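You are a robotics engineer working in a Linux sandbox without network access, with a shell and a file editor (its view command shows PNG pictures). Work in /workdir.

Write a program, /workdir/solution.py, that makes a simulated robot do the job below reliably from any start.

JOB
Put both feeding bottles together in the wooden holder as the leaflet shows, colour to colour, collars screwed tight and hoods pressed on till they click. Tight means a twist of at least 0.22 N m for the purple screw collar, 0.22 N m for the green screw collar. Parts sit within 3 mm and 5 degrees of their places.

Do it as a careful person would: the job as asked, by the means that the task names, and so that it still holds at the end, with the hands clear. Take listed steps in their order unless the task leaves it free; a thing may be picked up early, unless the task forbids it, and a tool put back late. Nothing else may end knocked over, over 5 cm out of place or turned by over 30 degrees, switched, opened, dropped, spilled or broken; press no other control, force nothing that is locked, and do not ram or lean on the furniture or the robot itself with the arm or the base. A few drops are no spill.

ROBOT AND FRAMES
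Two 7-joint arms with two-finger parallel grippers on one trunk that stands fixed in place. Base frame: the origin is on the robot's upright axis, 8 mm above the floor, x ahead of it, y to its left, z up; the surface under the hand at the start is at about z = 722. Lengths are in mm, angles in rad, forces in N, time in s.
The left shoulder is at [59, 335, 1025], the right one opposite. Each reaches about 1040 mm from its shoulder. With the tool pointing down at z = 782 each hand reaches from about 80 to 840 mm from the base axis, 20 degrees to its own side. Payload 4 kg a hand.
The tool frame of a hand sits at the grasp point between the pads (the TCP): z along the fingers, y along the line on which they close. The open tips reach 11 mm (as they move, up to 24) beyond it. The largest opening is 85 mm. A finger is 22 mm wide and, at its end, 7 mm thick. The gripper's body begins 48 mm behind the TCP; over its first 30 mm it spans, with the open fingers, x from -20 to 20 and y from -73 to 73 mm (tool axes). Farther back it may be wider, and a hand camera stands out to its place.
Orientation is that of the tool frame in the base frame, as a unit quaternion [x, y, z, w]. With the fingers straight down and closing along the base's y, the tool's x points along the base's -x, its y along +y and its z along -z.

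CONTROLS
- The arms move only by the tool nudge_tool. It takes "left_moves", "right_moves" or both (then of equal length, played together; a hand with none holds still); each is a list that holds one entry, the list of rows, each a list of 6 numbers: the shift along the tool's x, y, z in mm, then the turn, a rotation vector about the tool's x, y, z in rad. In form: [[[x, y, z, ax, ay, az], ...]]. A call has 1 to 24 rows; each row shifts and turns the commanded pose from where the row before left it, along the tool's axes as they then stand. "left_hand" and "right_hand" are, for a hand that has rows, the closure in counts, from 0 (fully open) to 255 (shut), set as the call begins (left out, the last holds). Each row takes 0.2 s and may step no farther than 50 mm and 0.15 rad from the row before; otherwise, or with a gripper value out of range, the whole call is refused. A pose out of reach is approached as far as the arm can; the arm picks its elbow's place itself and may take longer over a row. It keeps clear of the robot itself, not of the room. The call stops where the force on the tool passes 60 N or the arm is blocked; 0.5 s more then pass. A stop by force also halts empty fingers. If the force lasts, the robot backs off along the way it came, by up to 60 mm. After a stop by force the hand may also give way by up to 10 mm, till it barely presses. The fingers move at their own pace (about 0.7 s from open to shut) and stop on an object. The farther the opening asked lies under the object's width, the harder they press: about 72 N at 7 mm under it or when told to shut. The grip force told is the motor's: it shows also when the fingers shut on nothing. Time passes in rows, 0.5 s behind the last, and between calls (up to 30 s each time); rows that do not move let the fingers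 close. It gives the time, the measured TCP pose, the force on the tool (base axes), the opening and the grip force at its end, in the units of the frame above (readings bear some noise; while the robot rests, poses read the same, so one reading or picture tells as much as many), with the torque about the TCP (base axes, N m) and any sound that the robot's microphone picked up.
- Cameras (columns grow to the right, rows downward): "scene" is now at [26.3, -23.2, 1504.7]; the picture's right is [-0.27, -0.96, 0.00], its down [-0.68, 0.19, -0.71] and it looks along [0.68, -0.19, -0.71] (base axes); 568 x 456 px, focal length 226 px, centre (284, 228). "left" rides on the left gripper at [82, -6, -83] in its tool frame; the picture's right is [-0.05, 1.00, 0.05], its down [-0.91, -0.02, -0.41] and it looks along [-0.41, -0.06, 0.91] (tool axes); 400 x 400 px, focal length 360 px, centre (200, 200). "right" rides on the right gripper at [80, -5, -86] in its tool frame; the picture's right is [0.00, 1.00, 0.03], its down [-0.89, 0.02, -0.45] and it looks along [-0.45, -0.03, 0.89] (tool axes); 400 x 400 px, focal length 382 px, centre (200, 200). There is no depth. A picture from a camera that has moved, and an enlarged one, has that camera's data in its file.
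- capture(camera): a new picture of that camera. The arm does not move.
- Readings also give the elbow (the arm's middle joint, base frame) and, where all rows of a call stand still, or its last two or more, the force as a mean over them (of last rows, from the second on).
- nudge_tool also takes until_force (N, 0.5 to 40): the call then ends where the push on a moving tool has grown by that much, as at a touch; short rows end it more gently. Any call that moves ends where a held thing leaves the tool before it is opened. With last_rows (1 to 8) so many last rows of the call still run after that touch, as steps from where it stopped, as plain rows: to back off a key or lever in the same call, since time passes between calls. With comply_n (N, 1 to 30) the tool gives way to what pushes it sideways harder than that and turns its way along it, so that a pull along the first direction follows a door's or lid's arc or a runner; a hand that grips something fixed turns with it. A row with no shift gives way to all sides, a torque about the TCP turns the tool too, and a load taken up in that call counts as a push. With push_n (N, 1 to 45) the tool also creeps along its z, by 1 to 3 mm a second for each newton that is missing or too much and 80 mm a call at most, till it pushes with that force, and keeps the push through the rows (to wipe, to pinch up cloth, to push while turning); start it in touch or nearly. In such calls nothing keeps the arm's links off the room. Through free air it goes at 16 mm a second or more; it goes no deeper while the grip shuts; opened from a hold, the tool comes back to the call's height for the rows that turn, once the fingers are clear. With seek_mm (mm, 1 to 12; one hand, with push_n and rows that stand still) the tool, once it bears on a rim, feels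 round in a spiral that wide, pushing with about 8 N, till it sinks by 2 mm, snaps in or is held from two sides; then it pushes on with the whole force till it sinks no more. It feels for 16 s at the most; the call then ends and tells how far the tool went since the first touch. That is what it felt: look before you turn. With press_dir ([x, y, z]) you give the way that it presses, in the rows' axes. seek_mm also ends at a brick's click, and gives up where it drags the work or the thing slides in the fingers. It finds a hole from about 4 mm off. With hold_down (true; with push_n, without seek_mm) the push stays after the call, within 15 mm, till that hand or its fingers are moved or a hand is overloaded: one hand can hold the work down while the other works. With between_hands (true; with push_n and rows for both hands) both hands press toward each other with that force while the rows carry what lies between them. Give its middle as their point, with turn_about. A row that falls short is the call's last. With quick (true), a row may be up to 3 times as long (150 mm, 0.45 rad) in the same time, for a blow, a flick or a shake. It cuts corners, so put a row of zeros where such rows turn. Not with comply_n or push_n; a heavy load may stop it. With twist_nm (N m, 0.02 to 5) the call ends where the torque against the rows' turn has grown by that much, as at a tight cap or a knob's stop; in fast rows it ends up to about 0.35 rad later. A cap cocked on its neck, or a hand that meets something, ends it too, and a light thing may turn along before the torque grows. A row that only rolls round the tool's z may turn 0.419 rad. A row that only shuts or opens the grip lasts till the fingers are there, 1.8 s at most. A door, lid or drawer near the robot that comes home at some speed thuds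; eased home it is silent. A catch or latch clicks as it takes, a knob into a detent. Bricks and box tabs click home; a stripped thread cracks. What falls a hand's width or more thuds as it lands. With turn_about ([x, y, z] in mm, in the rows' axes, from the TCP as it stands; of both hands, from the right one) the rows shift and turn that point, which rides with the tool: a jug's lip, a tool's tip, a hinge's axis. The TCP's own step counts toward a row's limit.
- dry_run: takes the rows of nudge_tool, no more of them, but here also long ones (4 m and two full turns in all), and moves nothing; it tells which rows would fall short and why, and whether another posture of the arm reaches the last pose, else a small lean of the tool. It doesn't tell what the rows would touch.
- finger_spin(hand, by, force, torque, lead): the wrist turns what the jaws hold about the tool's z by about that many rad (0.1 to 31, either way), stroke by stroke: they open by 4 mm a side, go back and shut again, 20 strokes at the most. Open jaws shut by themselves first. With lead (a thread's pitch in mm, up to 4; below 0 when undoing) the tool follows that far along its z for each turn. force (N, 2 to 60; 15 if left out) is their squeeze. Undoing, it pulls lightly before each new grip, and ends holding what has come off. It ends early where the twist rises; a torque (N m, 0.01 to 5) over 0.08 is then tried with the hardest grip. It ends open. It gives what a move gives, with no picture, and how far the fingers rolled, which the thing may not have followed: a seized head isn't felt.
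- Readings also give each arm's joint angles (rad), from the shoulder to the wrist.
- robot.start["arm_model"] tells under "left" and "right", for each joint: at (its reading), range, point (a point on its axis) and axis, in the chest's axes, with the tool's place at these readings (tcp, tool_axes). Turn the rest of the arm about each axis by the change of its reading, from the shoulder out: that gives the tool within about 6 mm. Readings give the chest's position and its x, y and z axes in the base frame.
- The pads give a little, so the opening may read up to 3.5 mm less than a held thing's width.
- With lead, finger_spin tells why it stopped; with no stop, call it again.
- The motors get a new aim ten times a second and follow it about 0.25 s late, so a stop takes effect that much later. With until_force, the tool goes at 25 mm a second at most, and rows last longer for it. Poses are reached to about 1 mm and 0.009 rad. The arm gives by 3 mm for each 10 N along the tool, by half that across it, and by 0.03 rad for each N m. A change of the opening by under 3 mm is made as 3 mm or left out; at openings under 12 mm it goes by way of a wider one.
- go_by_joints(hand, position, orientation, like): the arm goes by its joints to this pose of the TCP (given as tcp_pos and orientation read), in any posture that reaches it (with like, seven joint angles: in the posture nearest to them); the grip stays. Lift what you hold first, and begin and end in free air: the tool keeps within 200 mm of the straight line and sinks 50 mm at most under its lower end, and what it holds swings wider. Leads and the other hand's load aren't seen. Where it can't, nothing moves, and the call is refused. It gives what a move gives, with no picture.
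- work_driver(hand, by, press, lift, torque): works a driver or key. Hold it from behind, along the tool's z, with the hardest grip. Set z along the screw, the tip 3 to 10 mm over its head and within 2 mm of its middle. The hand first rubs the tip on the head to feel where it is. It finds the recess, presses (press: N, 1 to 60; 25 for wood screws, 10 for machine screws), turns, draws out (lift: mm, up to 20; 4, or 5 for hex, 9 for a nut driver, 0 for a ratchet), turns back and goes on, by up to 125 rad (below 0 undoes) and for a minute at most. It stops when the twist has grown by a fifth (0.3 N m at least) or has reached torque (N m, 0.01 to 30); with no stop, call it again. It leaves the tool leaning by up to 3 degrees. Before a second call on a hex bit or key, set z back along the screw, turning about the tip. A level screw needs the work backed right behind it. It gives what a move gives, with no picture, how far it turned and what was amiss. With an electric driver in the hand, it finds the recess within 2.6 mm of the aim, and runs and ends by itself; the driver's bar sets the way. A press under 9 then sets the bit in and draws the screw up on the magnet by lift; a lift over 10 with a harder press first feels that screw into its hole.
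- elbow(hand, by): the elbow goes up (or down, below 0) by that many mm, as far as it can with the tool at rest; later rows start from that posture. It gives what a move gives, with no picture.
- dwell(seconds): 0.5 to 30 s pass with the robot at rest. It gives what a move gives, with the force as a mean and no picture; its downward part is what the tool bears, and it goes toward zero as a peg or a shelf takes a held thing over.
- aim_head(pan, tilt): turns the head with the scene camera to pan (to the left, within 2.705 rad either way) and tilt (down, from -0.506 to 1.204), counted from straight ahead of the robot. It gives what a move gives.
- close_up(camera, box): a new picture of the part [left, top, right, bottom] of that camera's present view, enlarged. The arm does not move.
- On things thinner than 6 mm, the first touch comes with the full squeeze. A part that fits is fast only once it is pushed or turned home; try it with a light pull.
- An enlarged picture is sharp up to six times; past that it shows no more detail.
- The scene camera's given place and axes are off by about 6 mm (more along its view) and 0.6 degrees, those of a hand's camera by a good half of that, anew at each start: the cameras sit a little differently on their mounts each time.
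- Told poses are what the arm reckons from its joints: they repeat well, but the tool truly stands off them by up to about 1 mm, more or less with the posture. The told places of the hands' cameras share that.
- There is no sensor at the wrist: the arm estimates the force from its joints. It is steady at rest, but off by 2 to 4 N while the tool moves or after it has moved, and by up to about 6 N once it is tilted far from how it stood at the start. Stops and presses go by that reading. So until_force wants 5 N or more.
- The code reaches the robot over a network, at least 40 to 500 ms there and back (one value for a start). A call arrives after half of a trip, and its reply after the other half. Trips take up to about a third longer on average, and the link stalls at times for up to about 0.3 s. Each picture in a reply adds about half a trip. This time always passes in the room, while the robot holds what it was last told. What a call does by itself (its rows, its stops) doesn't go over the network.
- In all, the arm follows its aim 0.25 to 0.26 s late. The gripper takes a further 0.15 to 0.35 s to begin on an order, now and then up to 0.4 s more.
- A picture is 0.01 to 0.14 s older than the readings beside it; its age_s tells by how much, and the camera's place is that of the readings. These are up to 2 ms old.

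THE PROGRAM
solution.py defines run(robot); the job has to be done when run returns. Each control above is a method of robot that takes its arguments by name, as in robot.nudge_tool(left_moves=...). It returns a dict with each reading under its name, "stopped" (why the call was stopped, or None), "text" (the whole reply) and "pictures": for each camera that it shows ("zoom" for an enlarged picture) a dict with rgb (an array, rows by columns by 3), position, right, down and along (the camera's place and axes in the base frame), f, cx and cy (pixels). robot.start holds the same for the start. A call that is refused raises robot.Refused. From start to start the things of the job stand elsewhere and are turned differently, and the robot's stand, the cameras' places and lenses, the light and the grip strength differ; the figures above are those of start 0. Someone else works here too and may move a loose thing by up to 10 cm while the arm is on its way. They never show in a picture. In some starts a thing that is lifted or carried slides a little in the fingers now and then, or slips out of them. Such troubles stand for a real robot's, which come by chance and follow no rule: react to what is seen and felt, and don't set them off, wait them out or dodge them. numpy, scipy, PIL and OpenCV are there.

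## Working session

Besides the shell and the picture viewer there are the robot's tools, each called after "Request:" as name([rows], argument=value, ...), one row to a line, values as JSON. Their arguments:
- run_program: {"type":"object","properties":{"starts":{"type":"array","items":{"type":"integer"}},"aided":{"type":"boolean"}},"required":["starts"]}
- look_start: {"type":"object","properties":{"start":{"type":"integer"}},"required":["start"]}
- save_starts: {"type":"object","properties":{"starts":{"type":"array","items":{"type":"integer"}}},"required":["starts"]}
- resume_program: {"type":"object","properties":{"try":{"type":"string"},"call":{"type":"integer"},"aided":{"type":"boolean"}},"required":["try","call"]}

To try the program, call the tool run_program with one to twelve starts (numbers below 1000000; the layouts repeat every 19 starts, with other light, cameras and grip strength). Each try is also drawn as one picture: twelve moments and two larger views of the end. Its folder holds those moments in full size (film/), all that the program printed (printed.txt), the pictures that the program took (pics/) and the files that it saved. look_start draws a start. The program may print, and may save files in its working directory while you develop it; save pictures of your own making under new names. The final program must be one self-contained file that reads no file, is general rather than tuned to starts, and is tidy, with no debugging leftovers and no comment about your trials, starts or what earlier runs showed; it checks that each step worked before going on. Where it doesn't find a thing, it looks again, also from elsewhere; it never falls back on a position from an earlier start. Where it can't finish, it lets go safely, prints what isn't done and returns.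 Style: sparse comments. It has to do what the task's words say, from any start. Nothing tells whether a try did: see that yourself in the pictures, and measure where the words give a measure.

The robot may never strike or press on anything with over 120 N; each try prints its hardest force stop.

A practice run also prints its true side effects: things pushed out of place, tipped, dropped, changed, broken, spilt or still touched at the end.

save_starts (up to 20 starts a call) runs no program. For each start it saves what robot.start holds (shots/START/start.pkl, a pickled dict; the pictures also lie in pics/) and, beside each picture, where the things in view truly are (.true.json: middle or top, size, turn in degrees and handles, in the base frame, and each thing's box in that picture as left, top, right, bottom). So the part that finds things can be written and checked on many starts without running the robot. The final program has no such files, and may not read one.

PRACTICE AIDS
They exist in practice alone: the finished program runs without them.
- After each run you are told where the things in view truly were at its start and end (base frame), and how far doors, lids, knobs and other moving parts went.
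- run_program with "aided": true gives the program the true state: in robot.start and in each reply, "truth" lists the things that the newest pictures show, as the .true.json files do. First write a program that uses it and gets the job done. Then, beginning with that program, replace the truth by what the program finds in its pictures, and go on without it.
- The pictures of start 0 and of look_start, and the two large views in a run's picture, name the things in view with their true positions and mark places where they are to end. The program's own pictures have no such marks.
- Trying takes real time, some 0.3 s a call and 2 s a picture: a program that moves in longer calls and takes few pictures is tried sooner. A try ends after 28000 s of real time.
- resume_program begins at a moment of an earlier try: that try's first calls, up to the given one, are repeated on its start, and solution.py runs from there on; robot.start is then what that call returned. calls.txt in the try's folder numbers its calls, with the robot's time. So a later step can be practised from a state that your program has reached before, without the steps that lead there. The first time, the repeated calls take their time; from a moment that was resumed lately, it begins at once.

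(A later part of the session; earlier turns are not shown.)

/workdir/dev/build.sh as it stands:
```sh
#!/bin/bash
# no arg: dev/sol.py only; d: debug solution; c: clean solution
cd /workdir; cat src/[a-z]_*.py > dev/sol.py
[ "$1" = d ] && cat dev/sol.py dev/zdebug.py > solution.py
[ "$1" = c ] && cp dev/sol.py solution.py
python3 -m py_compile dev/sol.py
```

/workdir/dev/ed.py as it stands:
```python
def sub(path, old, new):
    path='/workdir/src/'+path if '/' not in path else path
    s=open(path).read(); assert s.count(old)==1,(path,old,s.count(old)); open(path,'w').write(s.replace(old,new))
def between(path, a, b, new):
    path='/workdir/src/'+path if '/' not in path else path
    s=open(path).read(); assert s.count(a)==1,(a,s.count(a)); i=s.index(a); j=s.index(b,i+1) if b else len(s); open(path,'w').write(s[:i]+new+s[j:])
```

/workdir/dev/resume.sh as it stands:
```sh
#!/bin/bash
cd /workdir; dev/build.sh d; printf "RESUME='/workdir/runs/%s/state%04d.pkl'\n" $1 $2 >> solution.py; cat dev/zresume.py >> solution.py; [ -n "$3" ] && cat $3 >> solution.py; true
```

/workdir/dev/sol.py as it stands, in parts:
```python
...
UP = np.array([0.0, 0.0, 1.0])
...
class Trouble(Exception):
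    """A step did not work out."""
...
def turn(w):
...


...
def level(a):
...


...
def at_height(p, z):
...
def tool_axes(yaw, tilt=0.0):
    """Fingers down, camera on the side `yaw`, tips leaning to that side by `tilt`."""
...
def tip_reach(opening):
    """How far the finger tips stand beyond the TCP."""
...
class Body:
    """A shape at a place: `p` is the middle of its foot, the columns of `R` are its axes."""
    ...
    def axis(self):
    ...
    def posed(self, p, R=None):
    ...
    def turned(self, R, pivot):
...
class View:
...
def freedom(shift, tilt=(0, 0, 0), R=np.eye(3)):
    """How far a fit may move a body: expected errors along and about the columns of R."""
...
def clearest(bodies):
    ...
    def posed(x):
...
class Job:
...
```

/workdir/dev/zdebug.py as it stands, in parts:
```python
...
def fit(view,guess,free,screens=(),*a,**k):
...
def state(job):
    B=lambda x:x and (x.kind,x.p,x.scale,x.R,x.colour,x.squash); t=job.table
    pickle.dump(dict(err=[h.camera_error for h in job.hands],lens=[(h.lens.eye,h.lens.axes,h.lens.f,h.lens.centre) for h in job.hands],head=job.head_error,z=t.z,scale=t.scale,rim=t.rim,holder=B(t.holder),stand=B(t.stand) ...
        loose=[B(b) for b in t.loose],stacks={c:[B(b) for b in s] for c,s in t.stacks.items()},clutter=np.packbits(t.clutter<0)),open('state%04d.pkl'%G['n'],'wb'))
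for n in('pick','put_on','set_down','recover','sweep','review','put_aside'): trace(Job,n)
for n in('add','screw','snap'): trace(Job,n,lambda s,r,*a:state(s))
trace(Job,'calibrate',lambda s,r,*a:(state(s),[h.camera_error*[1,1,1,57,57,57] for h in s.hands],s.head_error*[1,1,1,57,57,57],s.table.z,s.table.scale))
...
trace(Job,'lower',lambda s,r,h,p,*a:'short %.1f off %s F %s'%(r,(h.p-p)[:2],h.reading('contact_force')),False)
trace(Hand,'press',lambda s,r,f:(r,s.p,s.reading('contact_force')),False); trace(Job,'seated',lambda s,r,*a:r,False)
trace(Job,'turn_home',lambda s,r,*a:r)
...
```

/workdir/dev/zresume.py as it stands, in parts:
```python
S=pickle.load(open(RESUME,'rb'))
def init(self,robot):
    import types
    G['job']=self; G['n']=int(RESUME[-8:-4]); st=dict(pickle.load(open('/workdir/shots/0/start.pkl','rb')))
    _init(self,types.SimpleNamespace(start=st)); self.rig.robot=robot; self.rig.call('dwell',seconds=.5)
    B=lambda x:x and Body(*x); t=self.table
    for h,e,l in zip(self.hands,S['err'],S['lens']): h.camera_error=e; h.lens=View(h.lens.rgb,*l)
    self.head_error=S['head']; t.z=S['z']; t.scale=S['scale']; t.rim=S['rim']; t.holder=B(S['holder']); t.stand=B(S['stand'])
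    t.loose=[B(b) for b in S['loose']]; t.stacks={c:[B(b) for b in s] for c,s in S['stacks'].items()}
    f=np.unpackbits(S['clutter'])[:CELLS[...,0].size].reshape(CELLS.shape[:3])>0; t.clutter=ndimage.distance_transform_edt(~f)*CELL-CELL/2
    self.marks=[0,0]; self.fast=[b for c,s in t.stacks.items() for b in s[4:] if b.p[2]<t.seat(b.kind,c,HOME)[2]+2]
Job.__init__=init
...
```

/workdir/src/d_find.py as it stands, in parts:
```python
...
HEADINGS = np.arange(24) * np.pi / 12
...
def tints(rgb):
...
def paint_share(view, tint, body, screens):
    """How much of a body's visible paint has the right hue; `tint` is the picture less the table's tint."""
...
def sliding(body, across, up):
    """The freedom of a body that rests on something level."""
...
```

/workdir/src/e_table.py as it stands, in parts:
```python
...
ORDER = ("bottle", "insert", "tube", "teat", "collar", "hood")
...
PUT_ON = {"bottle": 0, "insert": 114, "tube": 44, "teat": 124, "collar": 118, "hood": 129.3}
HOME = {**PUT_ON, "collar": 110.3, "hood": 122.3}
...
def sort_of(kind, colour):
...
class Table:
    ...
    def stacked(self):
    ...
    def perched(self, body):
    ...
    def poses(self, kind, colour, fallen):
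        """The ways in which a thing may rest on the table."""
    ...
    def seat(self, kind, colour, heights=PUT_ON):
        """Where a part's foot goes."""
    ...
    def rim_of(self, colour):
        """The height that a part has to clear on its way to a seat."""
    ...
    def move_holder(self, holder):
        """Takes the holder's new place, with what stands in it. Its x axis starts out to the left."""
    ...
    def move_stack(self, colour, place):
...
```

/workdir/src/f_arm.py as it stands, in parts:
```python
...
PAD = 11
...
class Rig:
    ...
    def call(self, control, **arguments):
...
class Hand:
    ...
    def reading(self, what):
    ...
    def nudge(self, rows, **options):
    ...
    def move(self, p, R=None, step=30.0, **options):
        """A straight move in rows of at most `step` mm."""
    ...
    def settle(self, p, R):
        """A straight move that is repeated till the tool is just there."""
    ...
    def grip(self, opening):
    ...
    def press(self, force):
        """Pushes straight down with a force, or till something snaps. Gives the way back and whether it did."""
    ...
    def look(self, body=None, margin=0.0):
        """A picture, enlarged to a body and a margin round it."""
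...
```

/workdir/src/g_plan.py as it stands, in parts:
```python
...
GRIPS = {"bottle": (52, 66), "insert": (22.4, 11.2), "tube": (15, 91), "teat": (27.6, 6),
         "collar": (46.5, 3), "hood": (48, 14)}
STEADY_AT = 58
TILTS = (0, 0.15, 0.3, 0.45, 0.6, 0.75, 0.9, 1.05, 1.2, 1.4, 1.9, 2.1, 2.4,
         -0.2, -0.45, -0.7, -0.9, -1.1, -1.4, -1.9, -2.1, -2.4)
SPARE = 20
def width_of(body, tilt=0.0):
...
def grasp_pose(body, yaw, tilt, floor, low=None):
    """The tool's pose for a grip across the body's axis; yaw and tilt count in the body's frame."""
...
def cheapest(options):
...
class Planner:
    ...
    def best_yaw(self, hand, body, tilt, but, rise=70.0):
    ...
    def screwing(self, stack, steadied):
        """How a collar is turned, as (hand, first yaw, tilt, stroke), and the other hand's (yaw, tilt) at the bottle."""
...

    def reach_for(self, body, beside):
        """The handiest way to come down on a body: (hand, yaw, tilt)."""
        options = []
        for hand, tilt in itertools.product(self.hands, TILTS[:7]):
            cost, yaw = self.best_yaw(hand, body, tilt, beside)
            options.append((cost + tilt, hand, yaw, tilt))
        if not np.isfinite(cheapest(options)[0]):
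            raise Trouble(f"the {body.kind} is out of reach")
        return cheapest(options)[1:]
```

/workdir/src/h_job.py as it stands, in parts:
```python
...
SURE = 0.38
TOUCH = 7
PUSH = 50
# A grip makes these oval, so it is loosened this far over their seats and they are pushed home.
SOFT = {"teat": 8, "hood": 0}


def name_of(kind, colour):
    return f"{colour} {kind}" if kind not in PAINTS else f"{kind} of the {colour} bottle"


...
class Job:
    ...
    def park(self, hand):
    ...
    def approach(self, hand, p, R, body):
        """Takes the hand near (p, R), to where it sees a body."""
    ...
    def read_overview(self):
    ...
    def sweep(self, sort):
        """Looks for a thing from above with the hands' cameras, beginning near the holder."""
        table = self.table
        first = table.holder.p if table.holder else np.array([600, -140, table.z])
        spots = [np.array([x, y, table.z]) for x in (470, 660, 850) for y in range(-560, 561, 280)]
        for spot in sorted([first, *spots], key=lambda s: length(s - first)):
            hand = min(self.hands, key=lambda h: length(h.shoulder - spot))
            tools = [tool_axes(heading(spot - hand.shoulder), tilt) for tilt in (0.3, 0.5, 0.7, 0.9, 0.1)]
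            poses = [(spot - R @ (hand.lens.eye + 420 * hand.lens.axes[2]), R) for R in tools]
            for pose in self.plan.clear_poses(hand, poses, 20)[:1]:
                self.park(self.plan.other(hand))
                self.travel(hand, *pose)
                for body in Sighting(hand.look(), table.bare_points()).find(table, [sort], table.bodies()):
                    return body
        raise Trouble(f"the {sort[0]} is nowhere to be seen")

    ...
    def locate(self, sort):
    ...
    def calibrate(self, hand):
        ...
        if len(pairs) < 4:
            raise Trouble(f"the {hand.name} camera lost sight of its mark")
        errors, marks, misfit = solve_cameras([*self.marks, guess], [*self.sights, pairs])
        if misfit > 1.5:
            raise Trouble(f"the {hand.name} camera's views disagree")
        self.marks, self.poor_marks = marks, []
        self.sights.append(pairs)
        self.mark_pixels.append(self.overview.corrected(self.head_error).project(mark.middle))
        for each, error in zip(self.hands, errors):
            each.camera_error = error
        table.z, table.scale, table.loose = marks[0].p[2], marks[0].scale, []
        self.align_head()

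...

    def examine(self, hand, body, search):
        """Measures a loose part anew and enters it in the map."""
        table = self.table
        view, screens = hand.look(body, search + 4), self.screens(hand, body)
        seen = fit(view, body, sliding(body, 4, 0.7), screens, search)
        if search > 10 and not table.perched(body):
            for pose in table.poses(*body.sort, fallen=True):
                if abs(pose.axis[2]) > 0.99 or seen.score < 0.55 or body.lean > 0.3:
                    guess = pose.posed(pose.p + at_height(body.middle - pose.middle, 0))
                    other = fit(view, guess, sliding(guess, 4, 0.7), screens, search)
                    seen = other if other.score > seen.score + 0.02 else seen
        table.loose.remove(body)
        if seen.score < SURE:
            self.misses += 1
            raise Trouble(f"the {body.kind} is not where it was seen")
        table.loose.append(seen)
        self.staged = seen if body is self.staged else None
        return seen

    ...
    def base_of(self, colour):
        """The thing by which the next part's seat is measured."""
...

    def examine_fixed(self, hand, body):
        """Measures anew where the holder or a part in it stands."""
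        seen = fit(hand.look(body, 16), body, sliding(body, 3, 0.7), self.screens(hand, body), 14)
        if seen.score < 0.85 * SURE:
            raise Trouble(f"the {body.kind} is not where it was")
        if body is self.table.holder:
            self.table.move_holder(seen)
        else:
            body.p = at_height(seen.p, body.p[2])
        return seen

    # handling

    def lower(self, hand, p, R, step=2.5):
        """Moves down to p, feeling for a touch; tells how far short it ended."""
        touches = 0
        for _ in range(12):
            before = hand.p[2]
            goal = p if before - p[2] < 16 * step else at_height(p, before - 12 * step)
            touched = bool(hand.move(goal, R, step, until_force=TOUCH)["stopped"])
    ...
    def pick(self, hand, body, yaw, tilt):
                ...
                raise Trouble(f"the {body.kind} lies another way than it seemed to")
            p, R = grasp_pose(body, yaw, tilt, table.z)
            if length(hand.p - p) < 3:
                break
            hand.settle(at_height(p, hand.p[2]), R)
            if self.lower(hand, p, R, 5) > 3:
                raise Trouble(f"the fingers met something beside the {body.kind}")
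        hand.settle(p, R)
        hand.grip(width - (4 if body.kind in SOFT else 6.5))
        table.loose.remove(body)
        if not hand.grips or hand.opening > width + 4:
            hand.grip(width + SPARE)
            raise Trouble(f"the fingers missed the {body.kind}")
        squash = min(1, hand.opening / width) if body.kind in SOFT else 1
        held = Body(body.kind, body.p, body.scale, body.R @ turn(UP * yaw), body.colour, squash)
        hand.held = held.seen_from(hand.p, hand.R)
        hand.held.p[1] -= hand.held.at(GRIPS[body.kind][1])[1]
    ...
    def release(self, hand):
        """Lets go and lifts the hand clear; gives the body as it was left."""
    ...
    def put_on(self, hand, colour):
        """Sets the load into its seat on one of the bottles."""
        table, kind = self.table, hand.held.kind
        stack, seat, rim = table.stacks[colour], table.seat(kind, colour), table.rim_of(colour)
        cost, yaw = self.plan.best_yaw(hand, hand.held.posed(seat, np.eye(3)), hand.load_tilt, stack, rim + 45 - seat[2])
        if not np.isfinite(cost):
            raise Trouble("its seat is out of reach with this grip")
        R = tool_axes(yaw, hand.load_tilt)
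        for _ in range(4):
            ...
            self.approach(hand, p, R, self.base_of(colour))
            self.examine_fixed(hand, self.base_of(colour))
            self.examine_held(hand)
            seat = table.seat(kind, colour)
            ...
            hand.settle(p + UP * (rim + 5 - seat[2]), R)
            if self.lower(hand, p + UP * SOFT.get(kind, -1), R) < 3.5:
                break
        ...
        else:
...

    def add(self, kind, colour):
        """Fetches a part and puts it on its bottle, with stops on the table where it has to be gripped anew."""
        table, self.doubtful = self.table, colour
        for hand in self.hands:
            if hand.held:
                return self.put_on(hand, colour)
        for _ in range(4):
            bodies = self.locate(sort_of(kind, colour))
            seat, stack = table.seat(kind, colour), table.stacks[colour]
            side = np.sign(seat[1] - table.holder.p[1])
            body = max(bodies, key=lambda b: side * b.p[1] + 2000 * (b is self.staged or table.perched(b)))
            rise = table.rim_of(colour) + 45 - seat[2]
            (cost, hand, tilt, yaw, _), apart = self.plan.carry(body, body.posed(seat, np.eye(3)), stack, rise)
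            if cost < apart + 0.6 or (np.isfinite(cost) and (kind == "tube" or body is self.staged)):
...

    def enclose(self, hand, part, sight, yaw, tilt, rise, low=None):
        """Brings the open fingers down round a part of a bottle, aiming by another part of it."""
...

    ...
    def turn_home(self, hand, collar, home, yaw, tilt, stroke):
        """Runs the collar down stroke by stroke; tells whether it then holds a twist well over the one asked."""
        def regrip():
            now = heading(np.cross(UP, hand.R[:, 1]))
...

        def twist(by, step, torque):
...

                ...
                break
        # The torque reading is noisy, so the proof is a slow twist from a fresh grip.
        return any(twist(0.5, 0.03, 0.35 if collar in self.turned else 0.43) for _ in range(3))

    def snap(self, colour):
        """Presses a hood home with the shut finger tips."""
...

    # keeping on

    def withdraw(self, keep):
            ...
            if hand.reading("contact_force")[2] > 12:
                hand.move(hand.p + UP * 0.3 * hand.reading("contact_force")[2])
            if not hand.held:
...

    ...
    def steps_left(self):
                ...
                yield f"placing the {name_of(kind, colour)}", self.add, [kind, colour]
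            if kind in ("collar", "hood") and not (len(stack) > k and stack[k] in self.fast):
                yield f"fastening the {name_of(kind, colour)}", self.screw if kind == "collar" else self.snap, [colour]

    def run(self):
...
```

```bash
cd /workdir/dev; python3 - <<'E'
from ed import *
J='h_job.py'
between(J,'# A grip makes these oval','\n\ndef name_of','''# A grip makes these oval, so they are let go this far over their seats and then pushed home.
SOFT = {"teat": 7, "hood": 0}
''')
sub(J,'''        for each, error in zip(self.hands, errors):
''','''        hand.table_tint = np.median(np.vstack([tints(view.rgb).reshape(-1, 3) for view, _ in pairs]), axis=0)
        for each, error in zip(self.hands, errors):
''')
between(J,'    def examine(self','        table.loose.remove(body)\n        if seen.score < SURE','''    def glance(self, hand, body, margin):
        """Takes a close-up of a body. Gives a function that fits a guess to it, by outline and by colour."""
        view, screens = hand.look(body, margin), self.screens(hand, body)
        tint = tints(view.rgb) - hand.table_tint

        def match(guess, free, search, reach=2.0):
            seen = fit(view, guess, free, screens, search, reach)
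            seen.score *= min(1, 2 * paint_share(view, tint, seen, screens))
            return seen

        return match

    def examine(self, hand, body, search):
        """Measures a loose part anew and enters it in the map."""
        table, match = self.table, self.glance(hand, body, search + 4)
        seen = match(body, sliding(body, 4, 0.7), search)
        if search > 10 and not table.perched(body):
            for pose in table.poses(*body.sort, fallen=True):
                if abs(pose.axis[2]) > 0.99 or seen.score < 0.55 or body.lean > 0.3:
                    guess = pose.posed(pose.p + at_height(body.middle - pose.middle, 0))
                    other = match(guess, sliding(guess, 4, 0.7), search)
                    seen = other if other.score > seen.score + 0.02 else seen
''')
between(J,'    def examine_fixed(self','    # handling','''    def examine_fixed(self, hand, colour):
        """Measures anew where a bottle, or its empty hole, is."""
        table, body = self.table, self.base_of(colour)
        seen = self.glance(hand, body, 16)(body, sliding(body, 3, 0.7), 14)
        if seen.score < 0.85 * SURE:
            raise Trouble(f"the {body.kind} is not where it was")
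        if body is table.holder:
            table.move_holder(seen)
        else:
            table.move_stack(colour, seen.p)

''')
sub(J,'hand.grip(width - (4 if body.kind in SOFT else 6.5))','hand.grip(width - (4.5 if body.kind == "hood" else 7))')
sub(J,'self.examine_fixed(hand, self.base_of(colour))','self.examine_fixed(hand, colour)')
sub(J,'''        table, kind = self.table, hand.held.kind
''','''        table, kind, self.doubtful = self.table, hand.held.kind, colour
''')
between(J,'            if self.lower(hand, p + UP * SOFT.get','    def add(self','''            goal = p + UP * SOFT.get(kind, -1)
            short = self.lower(hand, goal, R)
            if 2.7 < short < 10 and kind not in SOFT:
                back, _ = hand.press(PUSH / 2)
                short = hand.p[2] - goal[2]
                hand.move(hand.p + back)
            if short < 6 or not hand.grips:
                break
            hand.move(p + UP * (rim + 22 - seat[2]), step=10)
        else:
            raise Trouble(f"the {kind} does not go into its seat")
        felt_home = hand.grips and short < 2.7
        stack.append(self.release(hand).posed(seat, np.eye(3)))
        if not self.seated(hand, colour):
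            raise Trouble(f"the {kind} is not in its seat")
        if felt_home and kind in ("insert", "tube") and stack[-1].p[2] < seat[2] + 2.5:
            self.fast.append(stack[-1])
        self.doubtful = None

    def seated(self, hand, colour):
        """Looks whether the newest part of a bottle sits upright on it; if not, it counts as loose again."""
        table, stack = self.table, self.table.stacks[colour]
        part = stack[-1]
        self.approach(hand, hand.p, hand.R, part)
        table.loose = [b for b in table.loose if b.sort != part.sort or not table.perched(b)]
        match, free = self.glance(hand, part, 14), freedom((2, 2, 2), (0.04, 0.04, 0))
        home, put_on = (table.seat(part.kind, colour, heights) for heights in (HOME, PUT_ON))
        seen = clearest(match(part.posed(at_height(home, z)), free, search)
                        for z in np.arange(home[2], put_on[2] + 6, 3.5) for search in (0, 12))
        for lift, lean, a in itertools.product((7, 18), (0.1, 0.4, 0.7), HEADINGS[::4]):
            if seen.score < 0.45 and part not in self.turned + self.fast:
                askew = part.posed(put_on + UP * lift)
                askew = match(askew.turned(turn(level(a) * lean), askew.middle), 2.5 * free, 16, 3)
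                seen = askew if askew.score > max(seen.score + 0.1, SURE) else seen
        if seen.score > 0.85 * SURE and seen.lean < 0.2 and seen.p[2] < put_on[2] + 10:
            table.move_stack(colour, seen.p)
            part.p[2] = max(seen.p[2], home[2]) if part.kind != "bottle" and part not in self.fast else home[2]
            return True
        if part in self.turned:
            raise Trouble("the collar is not where it was")
        stack.pop()
        table.loose += [seen] if seen.score > SURE else []
        return False

    def review(self, colour):
        """Finds out how far a bottle has really got; its next part may be on it if that is not on the table."""
        table, stack = self.table, self.table.stacks[colour]
        missing = table.missing(table.stacked() + [b for b in table.loose if not table.perched(b)])
        for sort in [sort_of(kind, colour) for kind in ORDER[len(stack):][:1]]:
            if sort in missing:
                stack.append(Body(sort[0], table.seat(sort[0], colour), table.scale, colour=sort[1]))
        before = list(table.loose)
        while stack and set(table.loose) <= set(before):
            hand, R = self.plan.reach_for(stack[-1], stack + [b for b in table.loose if table.perched(b)])
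            self.park(self.plan.other(hand))
            self.approach(hand, stack[-1].top + UP * 60, R, stack[-1])
            if self.seated(hand, colour):
                break
        self.doubtful = None
        self.read_overview()

''')
sub(J,'''        table, self.doubtful = self.table, colour
        for hand in self.hands:
            if hand.held:
                return self.put_on(hand, colour)
        for _ in range(4):
            bodies = self.locate(sort_of(kind, colour))
''','''        table = self.table
        for hand in self.hands:
            if hand.held:
                return self.put_on(hand, colour)
        for _ in range(4):
            self.doubtful = colour
            bodies = self.locate(sort_of(kind, colour))
''')
sub(J,'''            rise = table.rim_of(colour) + 45 - seat[2]
''','''            self.doubtful = colour if table.perched(body) else None
            rise = table.rim_of(colour) + 45 - seat[2]
''')
between(J,'    def enclose(self','        def regrip','''    def enclose(self, hand, part, yaw, tilt, rise, low=None):
        """Brings the open fingers down round a bottle or its collar."""
        hand.grip(width_of(part) + 16)
        p, R = grasp_pose(part, yaw, tilt, self.table.z, low)
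        self.approach(hand, p + UP * rise, R, self.base_of(part.colour))
        self.examine_fixed(hand, part.colour)
        p, R = grasp_pose(part, yaw, tilt, self.table.z, low)
        hand.settle(at_height(p, hand.p[2]), R)
        if self.lower(hand, p, R, 5) > 3:
            raise Trouble(f"the fingers met something beside the {part.kind}")
        hand.settle(p, R)

    def screw(self, colour):
        """Screws a collar tight. If pressing does not keep the bottle still, the other hand holds it next time."""
        table, stack = self.table, self.table.stacks[colour]
        bottle, collar = stack[0], stack[-1]
        home, again = table.seat("collar", colour, HOME)[2], collar in self.turned
        (hand, yaw, tilt, stroke), hold = self.plan.screwing(stack, again)
        helper, self.doubtful = self.plan.other(hand), colour
        self.park(hand if hold else helper)
        if hold:
            self.enclose(helper, bottle, *hold, 130 * table.scale, STEADY_AT)
            helper.grip(width_of(bottle) - 8)
        self.enclose(hand, collar, yaw - stroke / 2, tilt, 65)
        self.turned.append(collar)
        tight = self.turn_home(hand, collar, home, yaw, tilt, stroke, PROOF + (0.2 if hold else 0 if again else 0.05))
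        hand.move(hand.p + UP * 65, step=15)
        self.seated(hand, colour)
        if hold:
            self.park(hand)
            helper.grip(width_of(bottle) + 16)
            helper.move(helper.p + UP * 130 * table.scale, step=15)
        if not tight or collar.p[2] > home + 3:
            raise Trouble("the collar has not come tight yet")
        self.mark_fast(colour)

    def mark_fast(self, colour):
        part = self.table.stacks[colour][-1]
        part.p = self.table.seat(part.kind, colour, HOME)
        self.fast.append(part)
        self.doubtful = None

    def turn_home(self, hand, collar, home, yaw, tilt, stroke, proof):
        """Runs the collar down stroke by stroke; tells whether it then holds the twist `proof`."""
''')
sub(J,'''        # The torque reading is noisy, so the proof is a slow twist from a fresh grip.
        return any(twist(0.5, 0.03, 0.35 if collar in self.turned else 0.43) for _ in range(3))
''','''        return any(twist(0.5, 0.03, proof) for _ in range(3))
''')
sub(J,'PUSH = 50\n','PUSH = 50\n# The twist asked for, and what the torque reading may add in a slow turn.\nPROOF = 0.22 + 0.15\n')
between(J,'    def snap(self','    # keeping on','''    def push_home(self, colour):
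        """Presses a bottle's newest part home with the shut finger tips, and feels how high it then stands."""
        table, stack = self.table, self.table.stacks[colour]
        part, self.doubtful = stack[-1], colour
        hand, R = self.plan.reach_for(part, stack)
        tip = R[:, 2] * tip_reach(0) - PAD * R[:, 0] * (R[2, 0] > 0.05)
        self.park(self.plan.other(hand))
        self.approach(hand, part.top - tip + UP * 30, R, self.base_of(colour))
        self.examine_fixed(hand, colour)
        hand.grip(0)
        hand.settle(part.top - tip + UP * 12, R)
        top = part.posed(table.seat(part.kind, colour, HOME)).top
        self.lower(hand, top - tip, R)
        back, snapped = hand.press(PUSH / 2 if part.kind in ("tube", "teat") else PUSH)
        proud = (hand.p + tip - top)[2]
        hand.move(hand.p + back + UP * 30, step=15)
        hand.grip(width_of(part) + SPARE)
        if not self.seated(hand, colour):
            raise Trouble(f"the {part.kind} has left its seat")
        if proud > 5.5 and part.top[2] > top[2] + 3 and not snapped:
            table.loose.append(stack.pop())
            self.doubtful = None
        if proud > (4.5 if snapped else 3):
            raise Trouble(f"the {part.kind} does not go home")
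        self.mark_fast(colour)

''')
sub(J,'''            if kind in ("collar", "hood") and not (len(stack) > k and stack[k] in self.fast):
                yield f"fastening the {name_of(kind, colour)}", self.screw if kind == "collar" else self.snap, [colour]
''','''            if k and not (len(stack) > k and stack[k] in self.fast):
                fasten = self.screw if kind == "collar" else self.push_home
                yield f"fastening the {name_of(kind, colour)}", fasten, [colour]
''')
sub(J,'UP * 0.3 * hand.reading','UP * 0.7 * hand.reading')
between('g_plan.py','    def reach_for(self',None,'''    def reach_for(self, body, beside):
        """The handiest way to come down on a body's top: the hand and the tool's axes."""
        over = body.posed(body.top - UP * GRIPS[body.kind][1] * body.scale, np.eye(3))
        options = []
        for hand, tilt in itertools.product(self.hands, TILTS[:7]):
            cost, yaw = self.best_yaw(hand, over, tilt, beside, 45)
            options.append((cost + 2 * tilt, hand, tool_axes(yaw, tilt)))
        if not np.isfinite(cheapest(options)[0]):
            raise Trouble(f"the {body.kind} is out of reach")
        return cheapest(options)[1:]
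''')
D='/workdir/dev/zdebug.py'
sub(D,"('add','screw','snap')","('add','screw','push_home')")
sub(D,"dict(err=[","dict(tint=[h.table_tint for h in job.hands],fast=[(c,i) for c,s in t.stacks.items() for i,b in enumerate(s) if b in job.fast],err=[")
sub(D,"lambda s,r,f:(r,s.p,s.reading('contact_force'))","lambda s,r,f:(round(r[0][2],1),r[1],s.p,s.reading('contact_force'),'tip %.1f'%((s.p[2]+s.R[2,2]*24.3-11*abs(s.R[2,0])*(s.R[2,0]>.05)-G['job'].table.z)/G['job'].table.scale-10))")
Z='/workdir/dev/zresume.py'
sub(Z,"self.fast=[b for c,s in t.stacks.items() for b in s[4:] if b.p[2]<t.seat(b.kind,c,HOME)[2]+2]","self.fast=[t.stacks[c][i] for c,i in S['fast']]\n    for h,x in zip(self.hands,S['tint']): h.table_tint=x")
E
./build.sh d
```

```text
(no output)
```

```bash
cd /workdir/dev; python3 - <<'E'
from ed import *
J='h_job.py'
sub(J,'            if sort in missing:\n','            if sort in missing and set(stack[1:]) <= set(self.fast):\n')
sub(J,'if proud > (4.5 if snapped else 3):','if not -5 < proud < (4.5 if snapped else 3):')
E
./build.sh d
```

```text
(no output)
```

Request:
run_program(starts=[2,3,4,5], aided=true)

```text
start 2: the program ran to its end; ended at 1179 s after 720 calls; force stops 0; side effects: none; picture: runs/028_start2/film.png
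truly, at the start (base frame, mm): bottle holder middle [701.0, -307.0, 751.0], turned 97.0 degrees; purple feeding bottle middle [500.0, 247.0, 791.0], turned -92.0 degrees; vent insert middle [783.0, 171.0, 743.0], turned 25.0 degrees; vent tube middle [708.0, 346.0, 786.0], turned 176.0 degrees; latex teat middle [537.0, -115.0, 755.0], turned 6.0 degrees; green feeding bottle middle [583.0, -537.0, 791.0], turned 170.0 degrees; vent insert middle [510.0, -38.0, 743.0], turned -46.0 degrees; vent tube middle [707.0, 300.0, 786.0], turned -128.0 degrees; latex teat middle [631.0, -78.0, 755.0], turned -176.0 degrees; purple screw collar middle [628.0, 14.0, 743.0], turned 172.0 degrees; purple bottle hood middle [566.0, 258.0, 759.0], turned 109.0 degrees; green screw collar middle [466.0, -257.0, 743.0], turned -172.0 degrees; green bottle hood middle [676.0, 204.0, 759.0], turned -51.0 degrees
truly, at the end (base frame, mm): bottle holder middle [699.0, -304.0, 751.0], turned 89.0 degrees; purple feeding bottle middle [700.0, -257.0, 800.0], turned -148.0 degrees; vent insert middle [700.0, -258.0, 859.0], turned 89.0 degrees; latex teat middle [699.0, -351.0, 880.0], turned -18.0 degrees; green feeding bottle middle [699.0, -351.0, 800.0], turned -169.0 degrees; vent insert middle [699.0, -351.0, 859.0], turned -69.0 degrees; vent tube middle [699.0, -351.0, 831.0], turned 154.0 degrees; latex teat middle [700.0, -258.0, 880.0], turned -101.0 degrees; purple screw collar middle [700.0, -257.0, 855.0], turned -88.0 degrees; purple bottle hood middle [700.0, -257.0, 882.0], turned 64.0 degrees; green screw collar middle [699.0, -351.0, 855.0], turned 132.0 degrees; green bottle hood middle [699.0, -351.0, 882.0], turned -137.0 degrees
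While placing the tube of the green bottle: the insert is not where it was
While placing the tube of the green bottle: the insert is not where it was
While placing the tube of the green bottle: the fingers missed the tube
While placing the tube of the green bottle: the tube is not where it was seen
While placing the tube of the green bottle: the tube is not where it was seen
While placing the tube of the green bottle: the tube is not where it was seen
While placing the tube of the purple bottle: the insert is not where it was
While placing the purple collar: the collar did not come up with the hand
While placing the purple collar: the right hand was stopped on its way: stopped (right hand): the held thing left the tool; the commanded pose is now the measured one
While placing the green hood: the right hand was stopped on its way: stopped (right hand): the held thing left the tool; the commanded pose is now the measured one
Both bottles are put together.
real 1468 cpu 77

start 3: the program ran to its end; ended at 773 s after 466 calls; force stops 0; side effects: none; picture: runs/028_start3/film.png
truly, at the start (base frame, mm): bottle holder middle [540.0, -209.0, 749.0], turned -89.0 degrees; purple feeding bottle middle [439.0, -144.0, 795.0], turned 158.0 degrees; vent insert middle [392.0, -377.0, 740.0], turned -158.0 degrees; vent tube middle [770.0, 190.0, 790.0], turned -157.0 degrees; latex teat middle [693.0, -280.0, 754.0], turned -55.0 degrees; green feeding bottle middle [388.0, -501.0, 795.0], turned -64.0 degrees; vent insert middle [384.0, -299.0, 740.0], turned 84.0 degrees; vent tube middle [795.0, 142.0, 790.0], turned 108.0 degrees; latex teat middle [647.0, -508.0, 754.0], turned 162.0 degrees; purple screw collar middle [558.0, 230.0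, 740.0], turned -94.0 degrees; purple bottle hood middle [476.0, 56.0, 758.0], turned -102.0 degrees; green screw collar middle [703.0, -98.0, 740.0], turned 72.0 degrees; green bottle hood middle [636.0, 43.0, 758.0], turned -101.0 degrees
truly, at the end (base frame, mm): bottle holder middle [540.0, -210.0, 749.0], turned -90.0 degrees; purple feeding bottle middle [540.0, -156.0, 806.0], turned 144.0 degrees; vent insert middle [542.0, -264.0, 873.0], turned -129.0 degrees; vent tube middle [540.0, -156.0, 841.0], turned 174.0 degrees; latex teat middle [540.0, -157.0, 898.0], turned -90.0 degrees; green feeding bottle middle [541.0, -264.0, 806.0], turned -20.0 degrees; vent tube middle [541.0, -263.0, 841.0], turned 82.0 degrees; latex teat middle [542.0, -263.0, 898.0], turned -169.0 degrees; purple screw collar middle [558.0, 230.0, 740.0], turned -94.0 degrees; purple bottle hood middle [476.0, 56.0, 758.0], turned -102.0 degrees; green screw collar middle [703.0, -98.0, 740.0], turned 72.0 degrees; green bottle hood middle [636.0, 43.0, 758.0], turned -101.0 degrees
While placing the teat of the green bottle: the teat did not come up with the hand
While fastening the teat of the purple bottle: the teat does not go home
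While fastening the teat of the green bottle: the teat does not go home
While fastening the teat of the green bottle: the teat does not go home
While fastening the teat of the green bottle: the teat does not go home
While fastening the teat of the green bottle: the teat does not go home
While fastening the teat of the green bottle: the teat does not go home
While fastening the teat of the green bottle: the teat does not go home
While fastening the teat of the green bottle: the teat does not go home
While fastening the teat of the green bottle: the teat does not go home
Not done: fastening the teat of the green bottle, fastening the teat of the purple bottle, placing the green collar, fastening the green collar, placing the purple collar, fastening the purple collar, placing the green hood, fastening the green hood, placing the purple hood, fastening the purple hood
real 818 cpu 68

start 4: the program ran to its end; ended at 1173 s after 627 calls; force stops 0; side effects: none; picture: runs/028_start4/film.png
truly, at the start (base frame, mm): bottle holder middle [688.0, -16.0, 756.0], turned 12.0 degrees; purple feeding bottle middle [550.0, 350.0, 797.0], turned 112.0 degrees; vent insert middle [776.0, 202.0, 748.0], turned 18.0 degrees; vent tube middle [668.0, 181.0, 792.0], turned -78.0 degrees; latex teat middle [715.0, 343.0, 760.0], turned 41.0 degrees; green feeding bottle middle [619.0, -260.0, 797.0], turned 9.0 degrees; vent insert middle [669.0, -153.0, 748.0], turned 37.0 degrees; vent tube middle [703.0, 147.0, 792.0], turned -9.0 degrees; latex teat middle [576.0, 250.0, 760.0], turned -83.0 degrees; purple screw collar middle [639.0, -371.0, 747.0], turned -122.0 degrees; purple bottle hood middle [515.0, -193.0, 764.0], turned 128.0 degrees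; green screw collar middle [488.0, 103.0, 747.0], turned -151.0 degrees; green bottle hood middle [721.0, -267.0, 764.0], turned -157.0 degrees; tube stand middle [685.0, 164.0, 756.0], turned -44.0 degrees
truly, at the end (base frame, mm): bottle holder middle [693.0, -17.0, 756.0], turned 11.0 degrees; purple feeding bottle middle [742.0, -7.0, 807.0], turned 38.0 degrees; vent insert middle [742.0, -8.0, 868.0], turned 36.0 degrees; vent tube middle [741.0, -8.0, 839.0], turned -82.0 degrees; latex teat middle [742.0, -7.0, 891.0], turned 7.0 degrees; green feeding bottle middle [646.0, -26.0, 807.0], turned 38.0 degrees; vent insert middle [646.0, -26.0, 868.0], turned 56.0 degrees; vent tube middle [645.0, -27.0, 839.0], turned -26.0 degrees; latex teat middle [646.0, -26.0, 891.0], turned -97.0 degrees; purple screw collar middle [742.0, -7.0, 871.0], turned -126.0 degrees; purple bottle hood middle [515.0, -193.0, 764.0], turned 128.0 degrees; green screw collar middle [488.0, 103.0, 747.0], turned -151.0 degrees; green bottle hood middle [721.0, -267.0, 764.0], turned -157.0 degrees
While fastening the purple collar: the right hand was stopped as it pressed
While fastening the purple collar: the right hand was stopped as it pressed
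While fastening the purple collar: the right hand was stopped as it pressed
While fastening the purple collar: the right hand was stopped as it pressed
While fastening the purple collar: the right hand was stopped as it pressed
While fastening the purple collar: the right hand was stopped as it pressed
While fastening the purple collar: the right hand was stopped as it pressed
While fastening the purple collar: the right hand was stopped as it pressed
Not done: fastening the purple collar, placing the green collar, fastening the green collar, placing the purple hood, fastening the purple hood, placing the green hood, fastening the green hood
real 1687 cpu 68

start 5: the program ran to its end; ended at 573 s after 402 calls; force stops 0; side effects: none; picture: runs/028_start5/film.png
truly, at the start (base frame, mm): bottle holder middle [577.0, -165.0, 755.0], turned -96.0 degrees; purple feeding bottle middle [826.0, 186.0, 795.0], turned 74.0 degrees; vent insert middle [541.0, 45.0, 747.0], turned -25.0 degrees; vent tube middle [713.0, 236.0, 791.0], turned 14.0 degrees; latex teat middle [511.0, 92.0, 760.0], turned -84.0 degrees; green feeding bottle middle [436.0, -475.0, 795.0], turned -138.0 degrees; vent insert middle [451.0, -297.0, 747.0], turned 121.0 degrees; vent tube middle [725.0, 191.0, 791.0], turned 168.0 degrees; latex teat middle [608.0, -297.0, 760.0], turned 142.0 degrees; purple screw collar middle [578.0, 255.0, 747.0], turned -128.0 degrees; purple bottle hood middle [724.0, 75.0, 763.0], turned 81.0 degrees; green screw collar middle [448.0, -129.0, 747.0], turned 115.0 degrees; green bottle hood middle [533.0, -429.0, 763.0], turned -18.0 degrees; leaflet middle [829.0, -216.0, 867.0], turned -79.0 degrees; tube stand middle [719.0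, 213.0, 755.0], turned -76.0 degrees
truly, at the end (base frame, mm): bottle holder middle [576.0, -165.0, 755.0], turned -96.0 degrees; purple feeding bottle middle [582.0, -118.0, 805.0], turned 43.0 degrees; vent insert middle [583.0, -118.0, 864.0], turned -73.0 degrees; vent tube middle [582.0, -118.0, 836.0], turned -2.0 degrees; latex teat middle [583.0, -118.0, 885.0], turned -103.0 degrees; green feeding bottle middle [571.0, -212.0, 805.0], turned -93.0 degrees; vent insert middle [570.0, -212.0, 864.0], turned 138.0 degrees; vent tube middle [571.0, -212.0, 836.0], turned 138.0 degrees; latex teat middle [608.0, -297.0, 760.0], turned 142.0 degrees; purple screw collar middle [578.0, 255.0, 747.0], turned -128.0 degrees; purple bottle hood middle [724.0, 75.0, 763.0], turned 81.0 degrees; green screw collar middle [448.0, -129.0, 747.0], turned 115.0 degrees; green bottle hood middle [533.0, -429.0, 763.0], turned -18.0 degrees
While fastening the teat of the purple bottle: the teat does not go home
While fastening the teat of the purple bottle: the teat does not go home
While fastening the teat of the purple bottle: the teat does not go home
While fastening the teat of the purple bottle: the teat does not go home
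While fastening the teat of the purple bottle: the teat does not go home
While fastening the teat of the purple bottle: the teat does not go home
While fastening the teat of the purple bottle: the teat does not go home
While fastening the teat of the purple bottle: the teat does not go home
Not done: fastening the teat of the purple bottle, placing the teat of the green bottle, fastening the teat of the green bottle, placing the purple collar, fastening the purple collar, placing the green collar, fastening the green collar, placing the purple hood, fastening the purple hood, placing the green hood, fastening the green hood
real 664 cpu 51
```

```bash
cd /workdir; for s in 2 3 4 5; do echo == $s; W=150 dev/lg 028_start$s 0 9999 "press ->|push_home|put_on|screw " | grep -B1 "press ->" | grep -v "^--" | sed 's/t=[0-9]* //' | awk 'NR<=9'; done; W=260 dev/tr 028_start4 9 1
```

```text
== 2
347 push_home green
359 press -> ((26.6), False, ([711.6, -354.9, 924.9]), ([3. , 0. , 22.6]), 'tip 168.6')
385 push_home purple
395 press -> ((28.8), False, ([699.1, -258.7, 924.3]), ([3.3, 0.9, 24.2]), 'tip 168.0')
423 screw green
439 press -> ((38.6), False, ([709.6, -353.9, 876.6]), ([-12.3, 0.2, 47.5]), 'tip 116.9')
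450 press -> ((38.6), False, ([709. , -355.9, 874.1]), ([-12. , -2.5, 48.9]), 'tip 114.2')
461 press -> ((39.4), False, ([709. , -356.3, 871.5]), ([-13.7, -2.2, 50.9]), 'tip 111.4')
472 press -> ((39.4), False, ([709.3, -356.2, 870.5]), ([-12.4, -1.8, 47.2]), 'tip 110.3')
== 3
87 put_on right green
98 press -> ((16.1), False, ([541.6, -263.6, 897.4]), ([-4.3, -2.2, 30.1]), 'tip 124.5')
115 put_on left purple
127 press -> ((23.1), False, ([539.5, -156.5, 898.9]), ([-3.6, 5.2, 29.6]), 'tip 124.5')
258 push_home purple
266 press -> ((27.7), False, ([542.5, -156. , 936. ]), ([-1.7, -2.4, 25.7]), 'tip 160.8')
281 push_home green
291 press -> ((26.1), False, ([542.7, -263.9, 935.7]), ([-2. , -2.1, 25.2]), 'tip 160.5')
306 push_home green
== 4
208 push_home purple
220 press -> ((26.2), False, ([742.4, -4.4, 938.5]), ([-3.6, -2.4, 23.7]), 'tip 168.4')
246 push_home green
255 press -> ((23.5), False, ([644. , -24.7, 933. ]), ([-0.1, -1.5, 21.5]), 'tip 165.1')
272 put_on right purple
287 press -> ((28.0), False, ([736.1, -7.2, 888.6]), ([-7.1, -4.4, 28.7]), 'tip 117.2')
== 5
202 push_home purple
214 press -> ((28.0), False, ([586.1, -116.7, 920.4]), ([-0.8, -2.3, 23. ]), 'tip 159.2')
229 push_home purple
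240 press -> ((27.6), False, ([585.1, -115.9, 920.3]), ([-0.8, -0.6, 23.4]), 'tip 159.1')
255 push_home purple
266 press -> ((27.4), False, ([585.5, -117.1, 920.6]), ([0.2, -3. , 25.3]), 'tip 159.4')
281 push_home purple
292 press -> ((26.4), False, ([585. , -116.6, 920.6]), ([-0.9, -0.3, 22.3]), 'tip 159.4')
307 push_home purple
291 fit collar 0.65 p [734.69 -8.34 861.89] moved [-2.65 -1.01 6.54] lean 0.006 E[-0.3 , -1.39, 0.14]), 0)
291 seated -> True
291 t=532 screw purple
291 screwing -> ((right 1.31 0.45 1.83) None)
294 fit collar 0.75 p [734.79 -7.79 861.54] moved [0.1 0.55 -0.35] lean 0.000 E[-0.21, -0.79, -0.21]), 0)
298 lower -> short 0.5 off [-0.32 -0.18] F [-1. -2.8 0.4]
301 t=546 turn_home right collar/purple[734.8 -7.8 861.9]^0.00 855.36 1.31 0.45 1.83 0.42
304 grip -> right asked 0.0 got 44.5 F 91
307 > right r2 arm was blocked; the commanded pose [735.4, -13.1, 889.4] [-1.7, -1.7, 1.2]
307 TROUBLE in press the right hand was stopped as it pressed
```

```bash
cd /workdir; sed -n '303,309p' runs/028_start4/calls.txt | cut -c1-420; W=200 dev/lg 028_start4 308 999 "blocked|screwing|press" | head -12; ls runs/028_start4/film | head -20
```

```text
303 550.0 s nudge_tool
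304 552.0 s nudge_tool
305 553.8 s nudge_tool
306 555.6 s nudge_tool
307 557.3 s nudge_tool
308 559.0 s nudge_tool
309 560.8 s nudge_tool
322 screwing -> ((right 1.31 0.45 0.79) (4.71 1.25))
350 > nudge_tool right stopped in row 2 (right hand): the arm was blocked; the commanded pose [736.9, -14.3, 888.6] [-3.0, -0.1, 1.0]
350 TROUBLE in press the right hand was stopped as it pressed
366 screwing -> ((right 1.31 0.45 0.79) (4.71 1.25))
394 > nudge_tool right stopped in row 2 (right hand): the arm was blocked; the commanded pose [737.7, -14.0, 888.9] [-2.0, -1.6, 1.0]
394 TROUBLE in press the right hand was stopped as it pressed
411 screwing -> ((right 1.31 0.45 0.79) (4.71 1.25))
435 > nudge_tool right stopped in row 2 (right hand): the arm was blocked; the commanded pose [738.4, -13.2, 889.4] [-1.4, 0.4, 0.2]
435 TROUBLE in press the right hand was stopped as it pressed
452 screwing -> ((right 1.31 0.45 0.79) (4.71 1.25))
480 > nudge_tool right stopped in row 2 (right hand): the arm was blocked; the commanded pose [738.0, -14.0, 888.6] [-2.0, -0.4, 1.5]
480 TROUBLE in press the right hand was stopped as it pressed
00_0s.png
01_42s.png
02_111s.png
03_161s.png
04_227s.png
05_318s.png
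06_492s.png
07_651s.png
08_775s.png
09_864s.png
10_1051s.png
11_1173s.png
```

View /workdir/runs/028_start4/film.png

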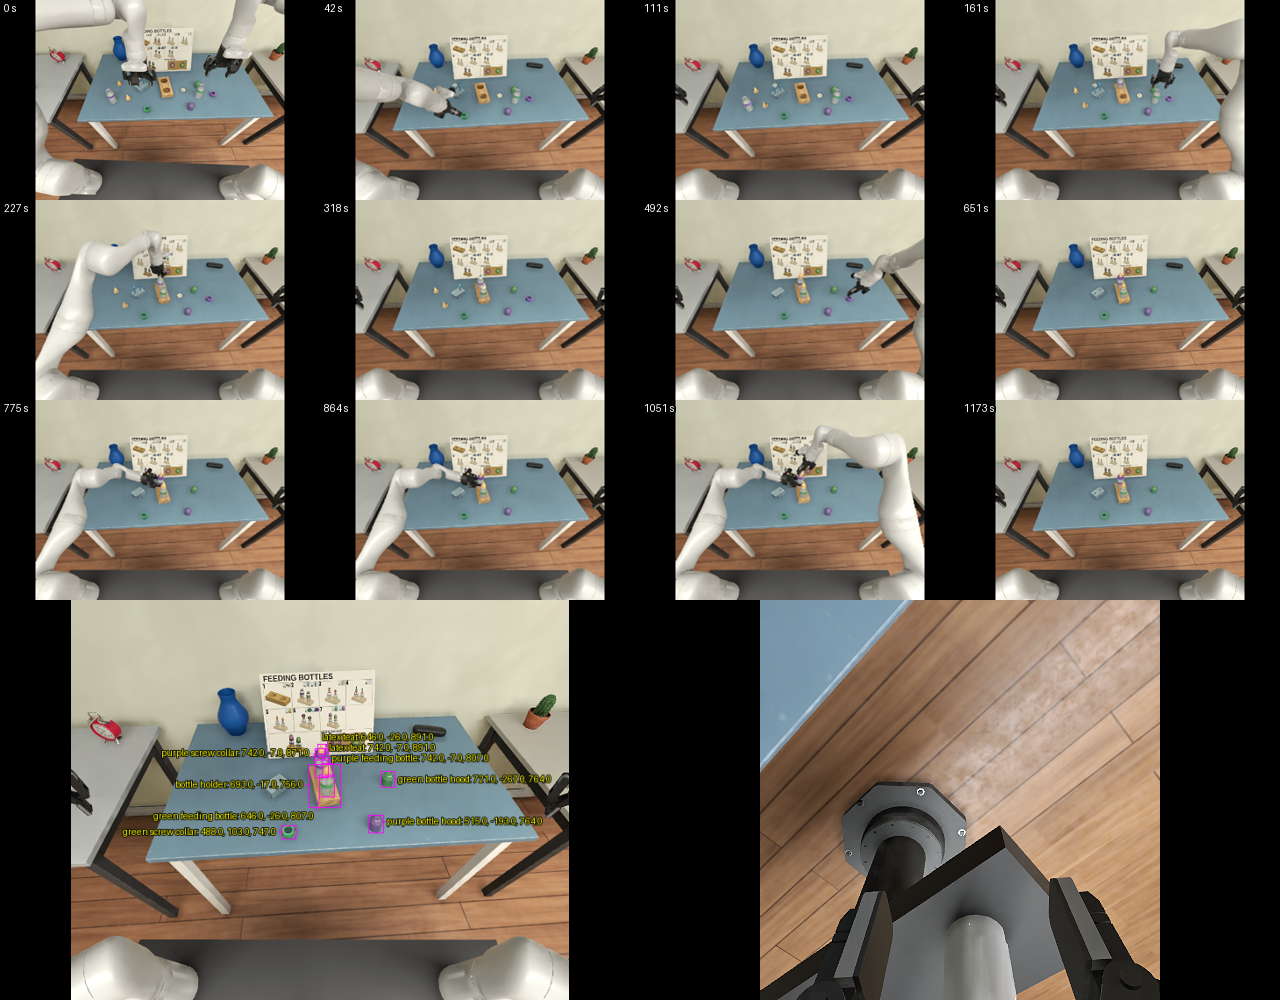

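```bash
cd /workdir; cat > dev/x4.py <<'E'
def run(robot):
    job=Job(robot); h=job.hands[1]
    def show(tag,r): print(tag,(r['stopped'] or '')[:60],h.p,h.reading('contact_force'),h.reading('joint angles'))
    show('start',job.rig.readings); p0=h.p
    r=h.move(h.p-UP*19,step=4); show('19/4',r); print(r['text'][:330])
    if not r['stopped']: h.move(h.p+UP*19)
    for step,row in ((4,4),(19,1.5),(19,20)):
        d=0
        while d<37:
            r=h.move(h.p-UP*step,step=row+.01); d+=step
            if r['stopped']: break
        show('%d/%g at %d'%(step,row,d),r)
        if not r['stopped']: h.move(h.p+UP*d)
    r=h.nudge([np.zeros(6)]*10,push_n=45,press_dir=(-UP@h.R).tolist()); show('push_n dir',r); print(r['text'][:400])
    show('dwell',job.rig.call('dwell',seconds=.5))
E
dev/resume.sh 028_start4 291 dev/x4.py
```

```text
(no output)
```

Request:
resume_program(try="028_start4", call=304)

```text
start 4: the program ran to its end; ended at 584 s after 22 calls; force stops 0; side effects: fb collar1 is still touched; picture: runs/029_start4/film.png
truly, at the start (base frame, mm): bottle holder middle [688.0, -16.0, 756.0], turned 12.0 degrees; purple feeding bottle middle [550.0, 350.0, 797.0], turned 112.0 degrees; vent insert middle [776.0, 202.0, 748.0], turned 18.0 degrees; vent tube middle [668.0, 181.0, 792.0], turned -78.0 degrees; latex teat middle [715.0, 343.0, 760.0], turned 41.0 degrees; green feeding bottle middle [619.0, -260.0, 797.0], turned 9.0 degrees; vent insert middle [669.0, -153.0, 748.0], turned 37.0 degrees; vent tube middle [703.0, 147.0, 792.0], turned -9.0 degrees; latex teat middle [576.0, 250.0, 760.0], turned -83.0 degrees; purple screw collar middle [639.0, -371.0, 747.0], turned -122.0 degrees; purple bottle hood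 middle [515.0, -193.0, 764.0], turned 128.0 degrees; green screw collar middle [488.0, 103.0, 747.0], turned -151.0 degrees; green bottle hood middle [721.0, -267.0, 764.0], turned -157.0 degrees; tube stand middle [685.0, 164.0, 756.0], turned -44.0 degrees
truly, at the end (base frame, mm): bottle holder middle [689.0, -16.0, 756.0], turned 12.0 degrees; purple feeding bottle middle [738.0, -6.0, 807.0], turned 43.0 degrees; vent insert middle [738.0, -6.0, 868.0], turned 40.0 degrees; vent tube middle [737.0, -6.0, 839.0], turned -77.0 degrees; latex teat middle [738.0, -5.0, 891.0], turned 11.0 degrees; green feeding bottle middle [642.0, -26.0, 807.0], turned 39.0 degrees; vent insert middle [642.0, -26.0, 868.0], turned 57.0 degrees; vent tube middle [641.0, -26.0, 839.0], turned -25.0 degrees; latex teat middle [642.0, -26.0, 891.0], turned -96.0 degrees; purple screw collar middle [738.0, -5.0, 871.0], turned -122.0 degrees; purple bottle hood middle [515.0, -193.0, 764.0], turned 128.0 degrees; green screw collar middle [488.0, 103.0, 747.0], turned -151.0 degrees; green bottle hood middle [721.0, -267.0, 764.0], turned -157.0 degrees; tube stand middle [685.0, 165.0, 756.0], turned -45.0 degrees; leaflet middle [981.0, 0.0, 881.0], turned -84.0 degrees
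start  [733.2 -14.4 889.5] [-1.  -0.6 -1.1] [ 0.13  1.07 -0.48  0.78  0.05  1.09  0.96]
19/4  [734.7 -13.6 889.1] [-4.9 -3.7 19.3] [ 0.13  1.07 -0.48  0.77  0.05  1.09  0.96]
clock: 555.1
left_tcp_pos: [329.2, 518.7, 1060.5]
left_orientation: [0.956, 0.295, -0.001, 0.0]
left_contact_force: [0.4, 0.9, -0.1]
left_ft_torque: [-0.09, 0.09, -0.06]
left_grip_width: 46.0
left_grip_force: 0.1
left_joint angles: [-0.541, 0.058, 0.077, 1.756, -0.003, 1.333, 0.021]
left_elbow: [77.9, 347.2, 1445.0]
right_tcp_po
4/4 at 40  [735.3 -13.1 888.8] [-11.9  -7.3  41.5] [ 0.13  1.08 -0.48  0.77  0.04  1.08  0.98]
19/1.5 at 38  [735.2 -13.2 889.1] [-10.   -6.5  39.7] [ 0.13  1.08 -0.48  0.77  0.04  1.08  0.97]
19/20 at 38  [735.1 -12.7 889.2] [-10.4  -7.5  38.8] [ 0.13  1.08 -0.48  0.77  0.04  1.08  0.98]
push_n dir stopped in row 10 (right hand): the arm was blocked; the com [735.8 -13.2 889.3] [-2.  -2.   0.8] [ 0.13  1.07 -0.48  0.77  0.04  1.08  0.98]
clock: 582.1
left_tcp_pos: [329.7, 518.8, 1060.5]
left_orientation: [0.956, 0.295, -0.002, 0.0]
left_contact_force: [1.6, 0.9, 0.5]
left_mean force: [0.07, 1.06, 1.28]
left_ft_torque: [-0.08, 0.17, -0.01]
left_grip_width: 46.0
left_grip_force: 0.0
left_joint angles: [-0.541, 0.058, 0.077, 1.754, -0.003, 1.333, 0.021]
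left_elbow: [77.9, 347.2, 1445.0]
right_tcp_pos: [735.8, -13.2, 889.3]
right_orie
dwell  [735.8 -13.  889.3] [-2.6 -1.9  1.3] [ 0.13  1.08 -0.48  0.77  0.04  1.08  0.98]
```

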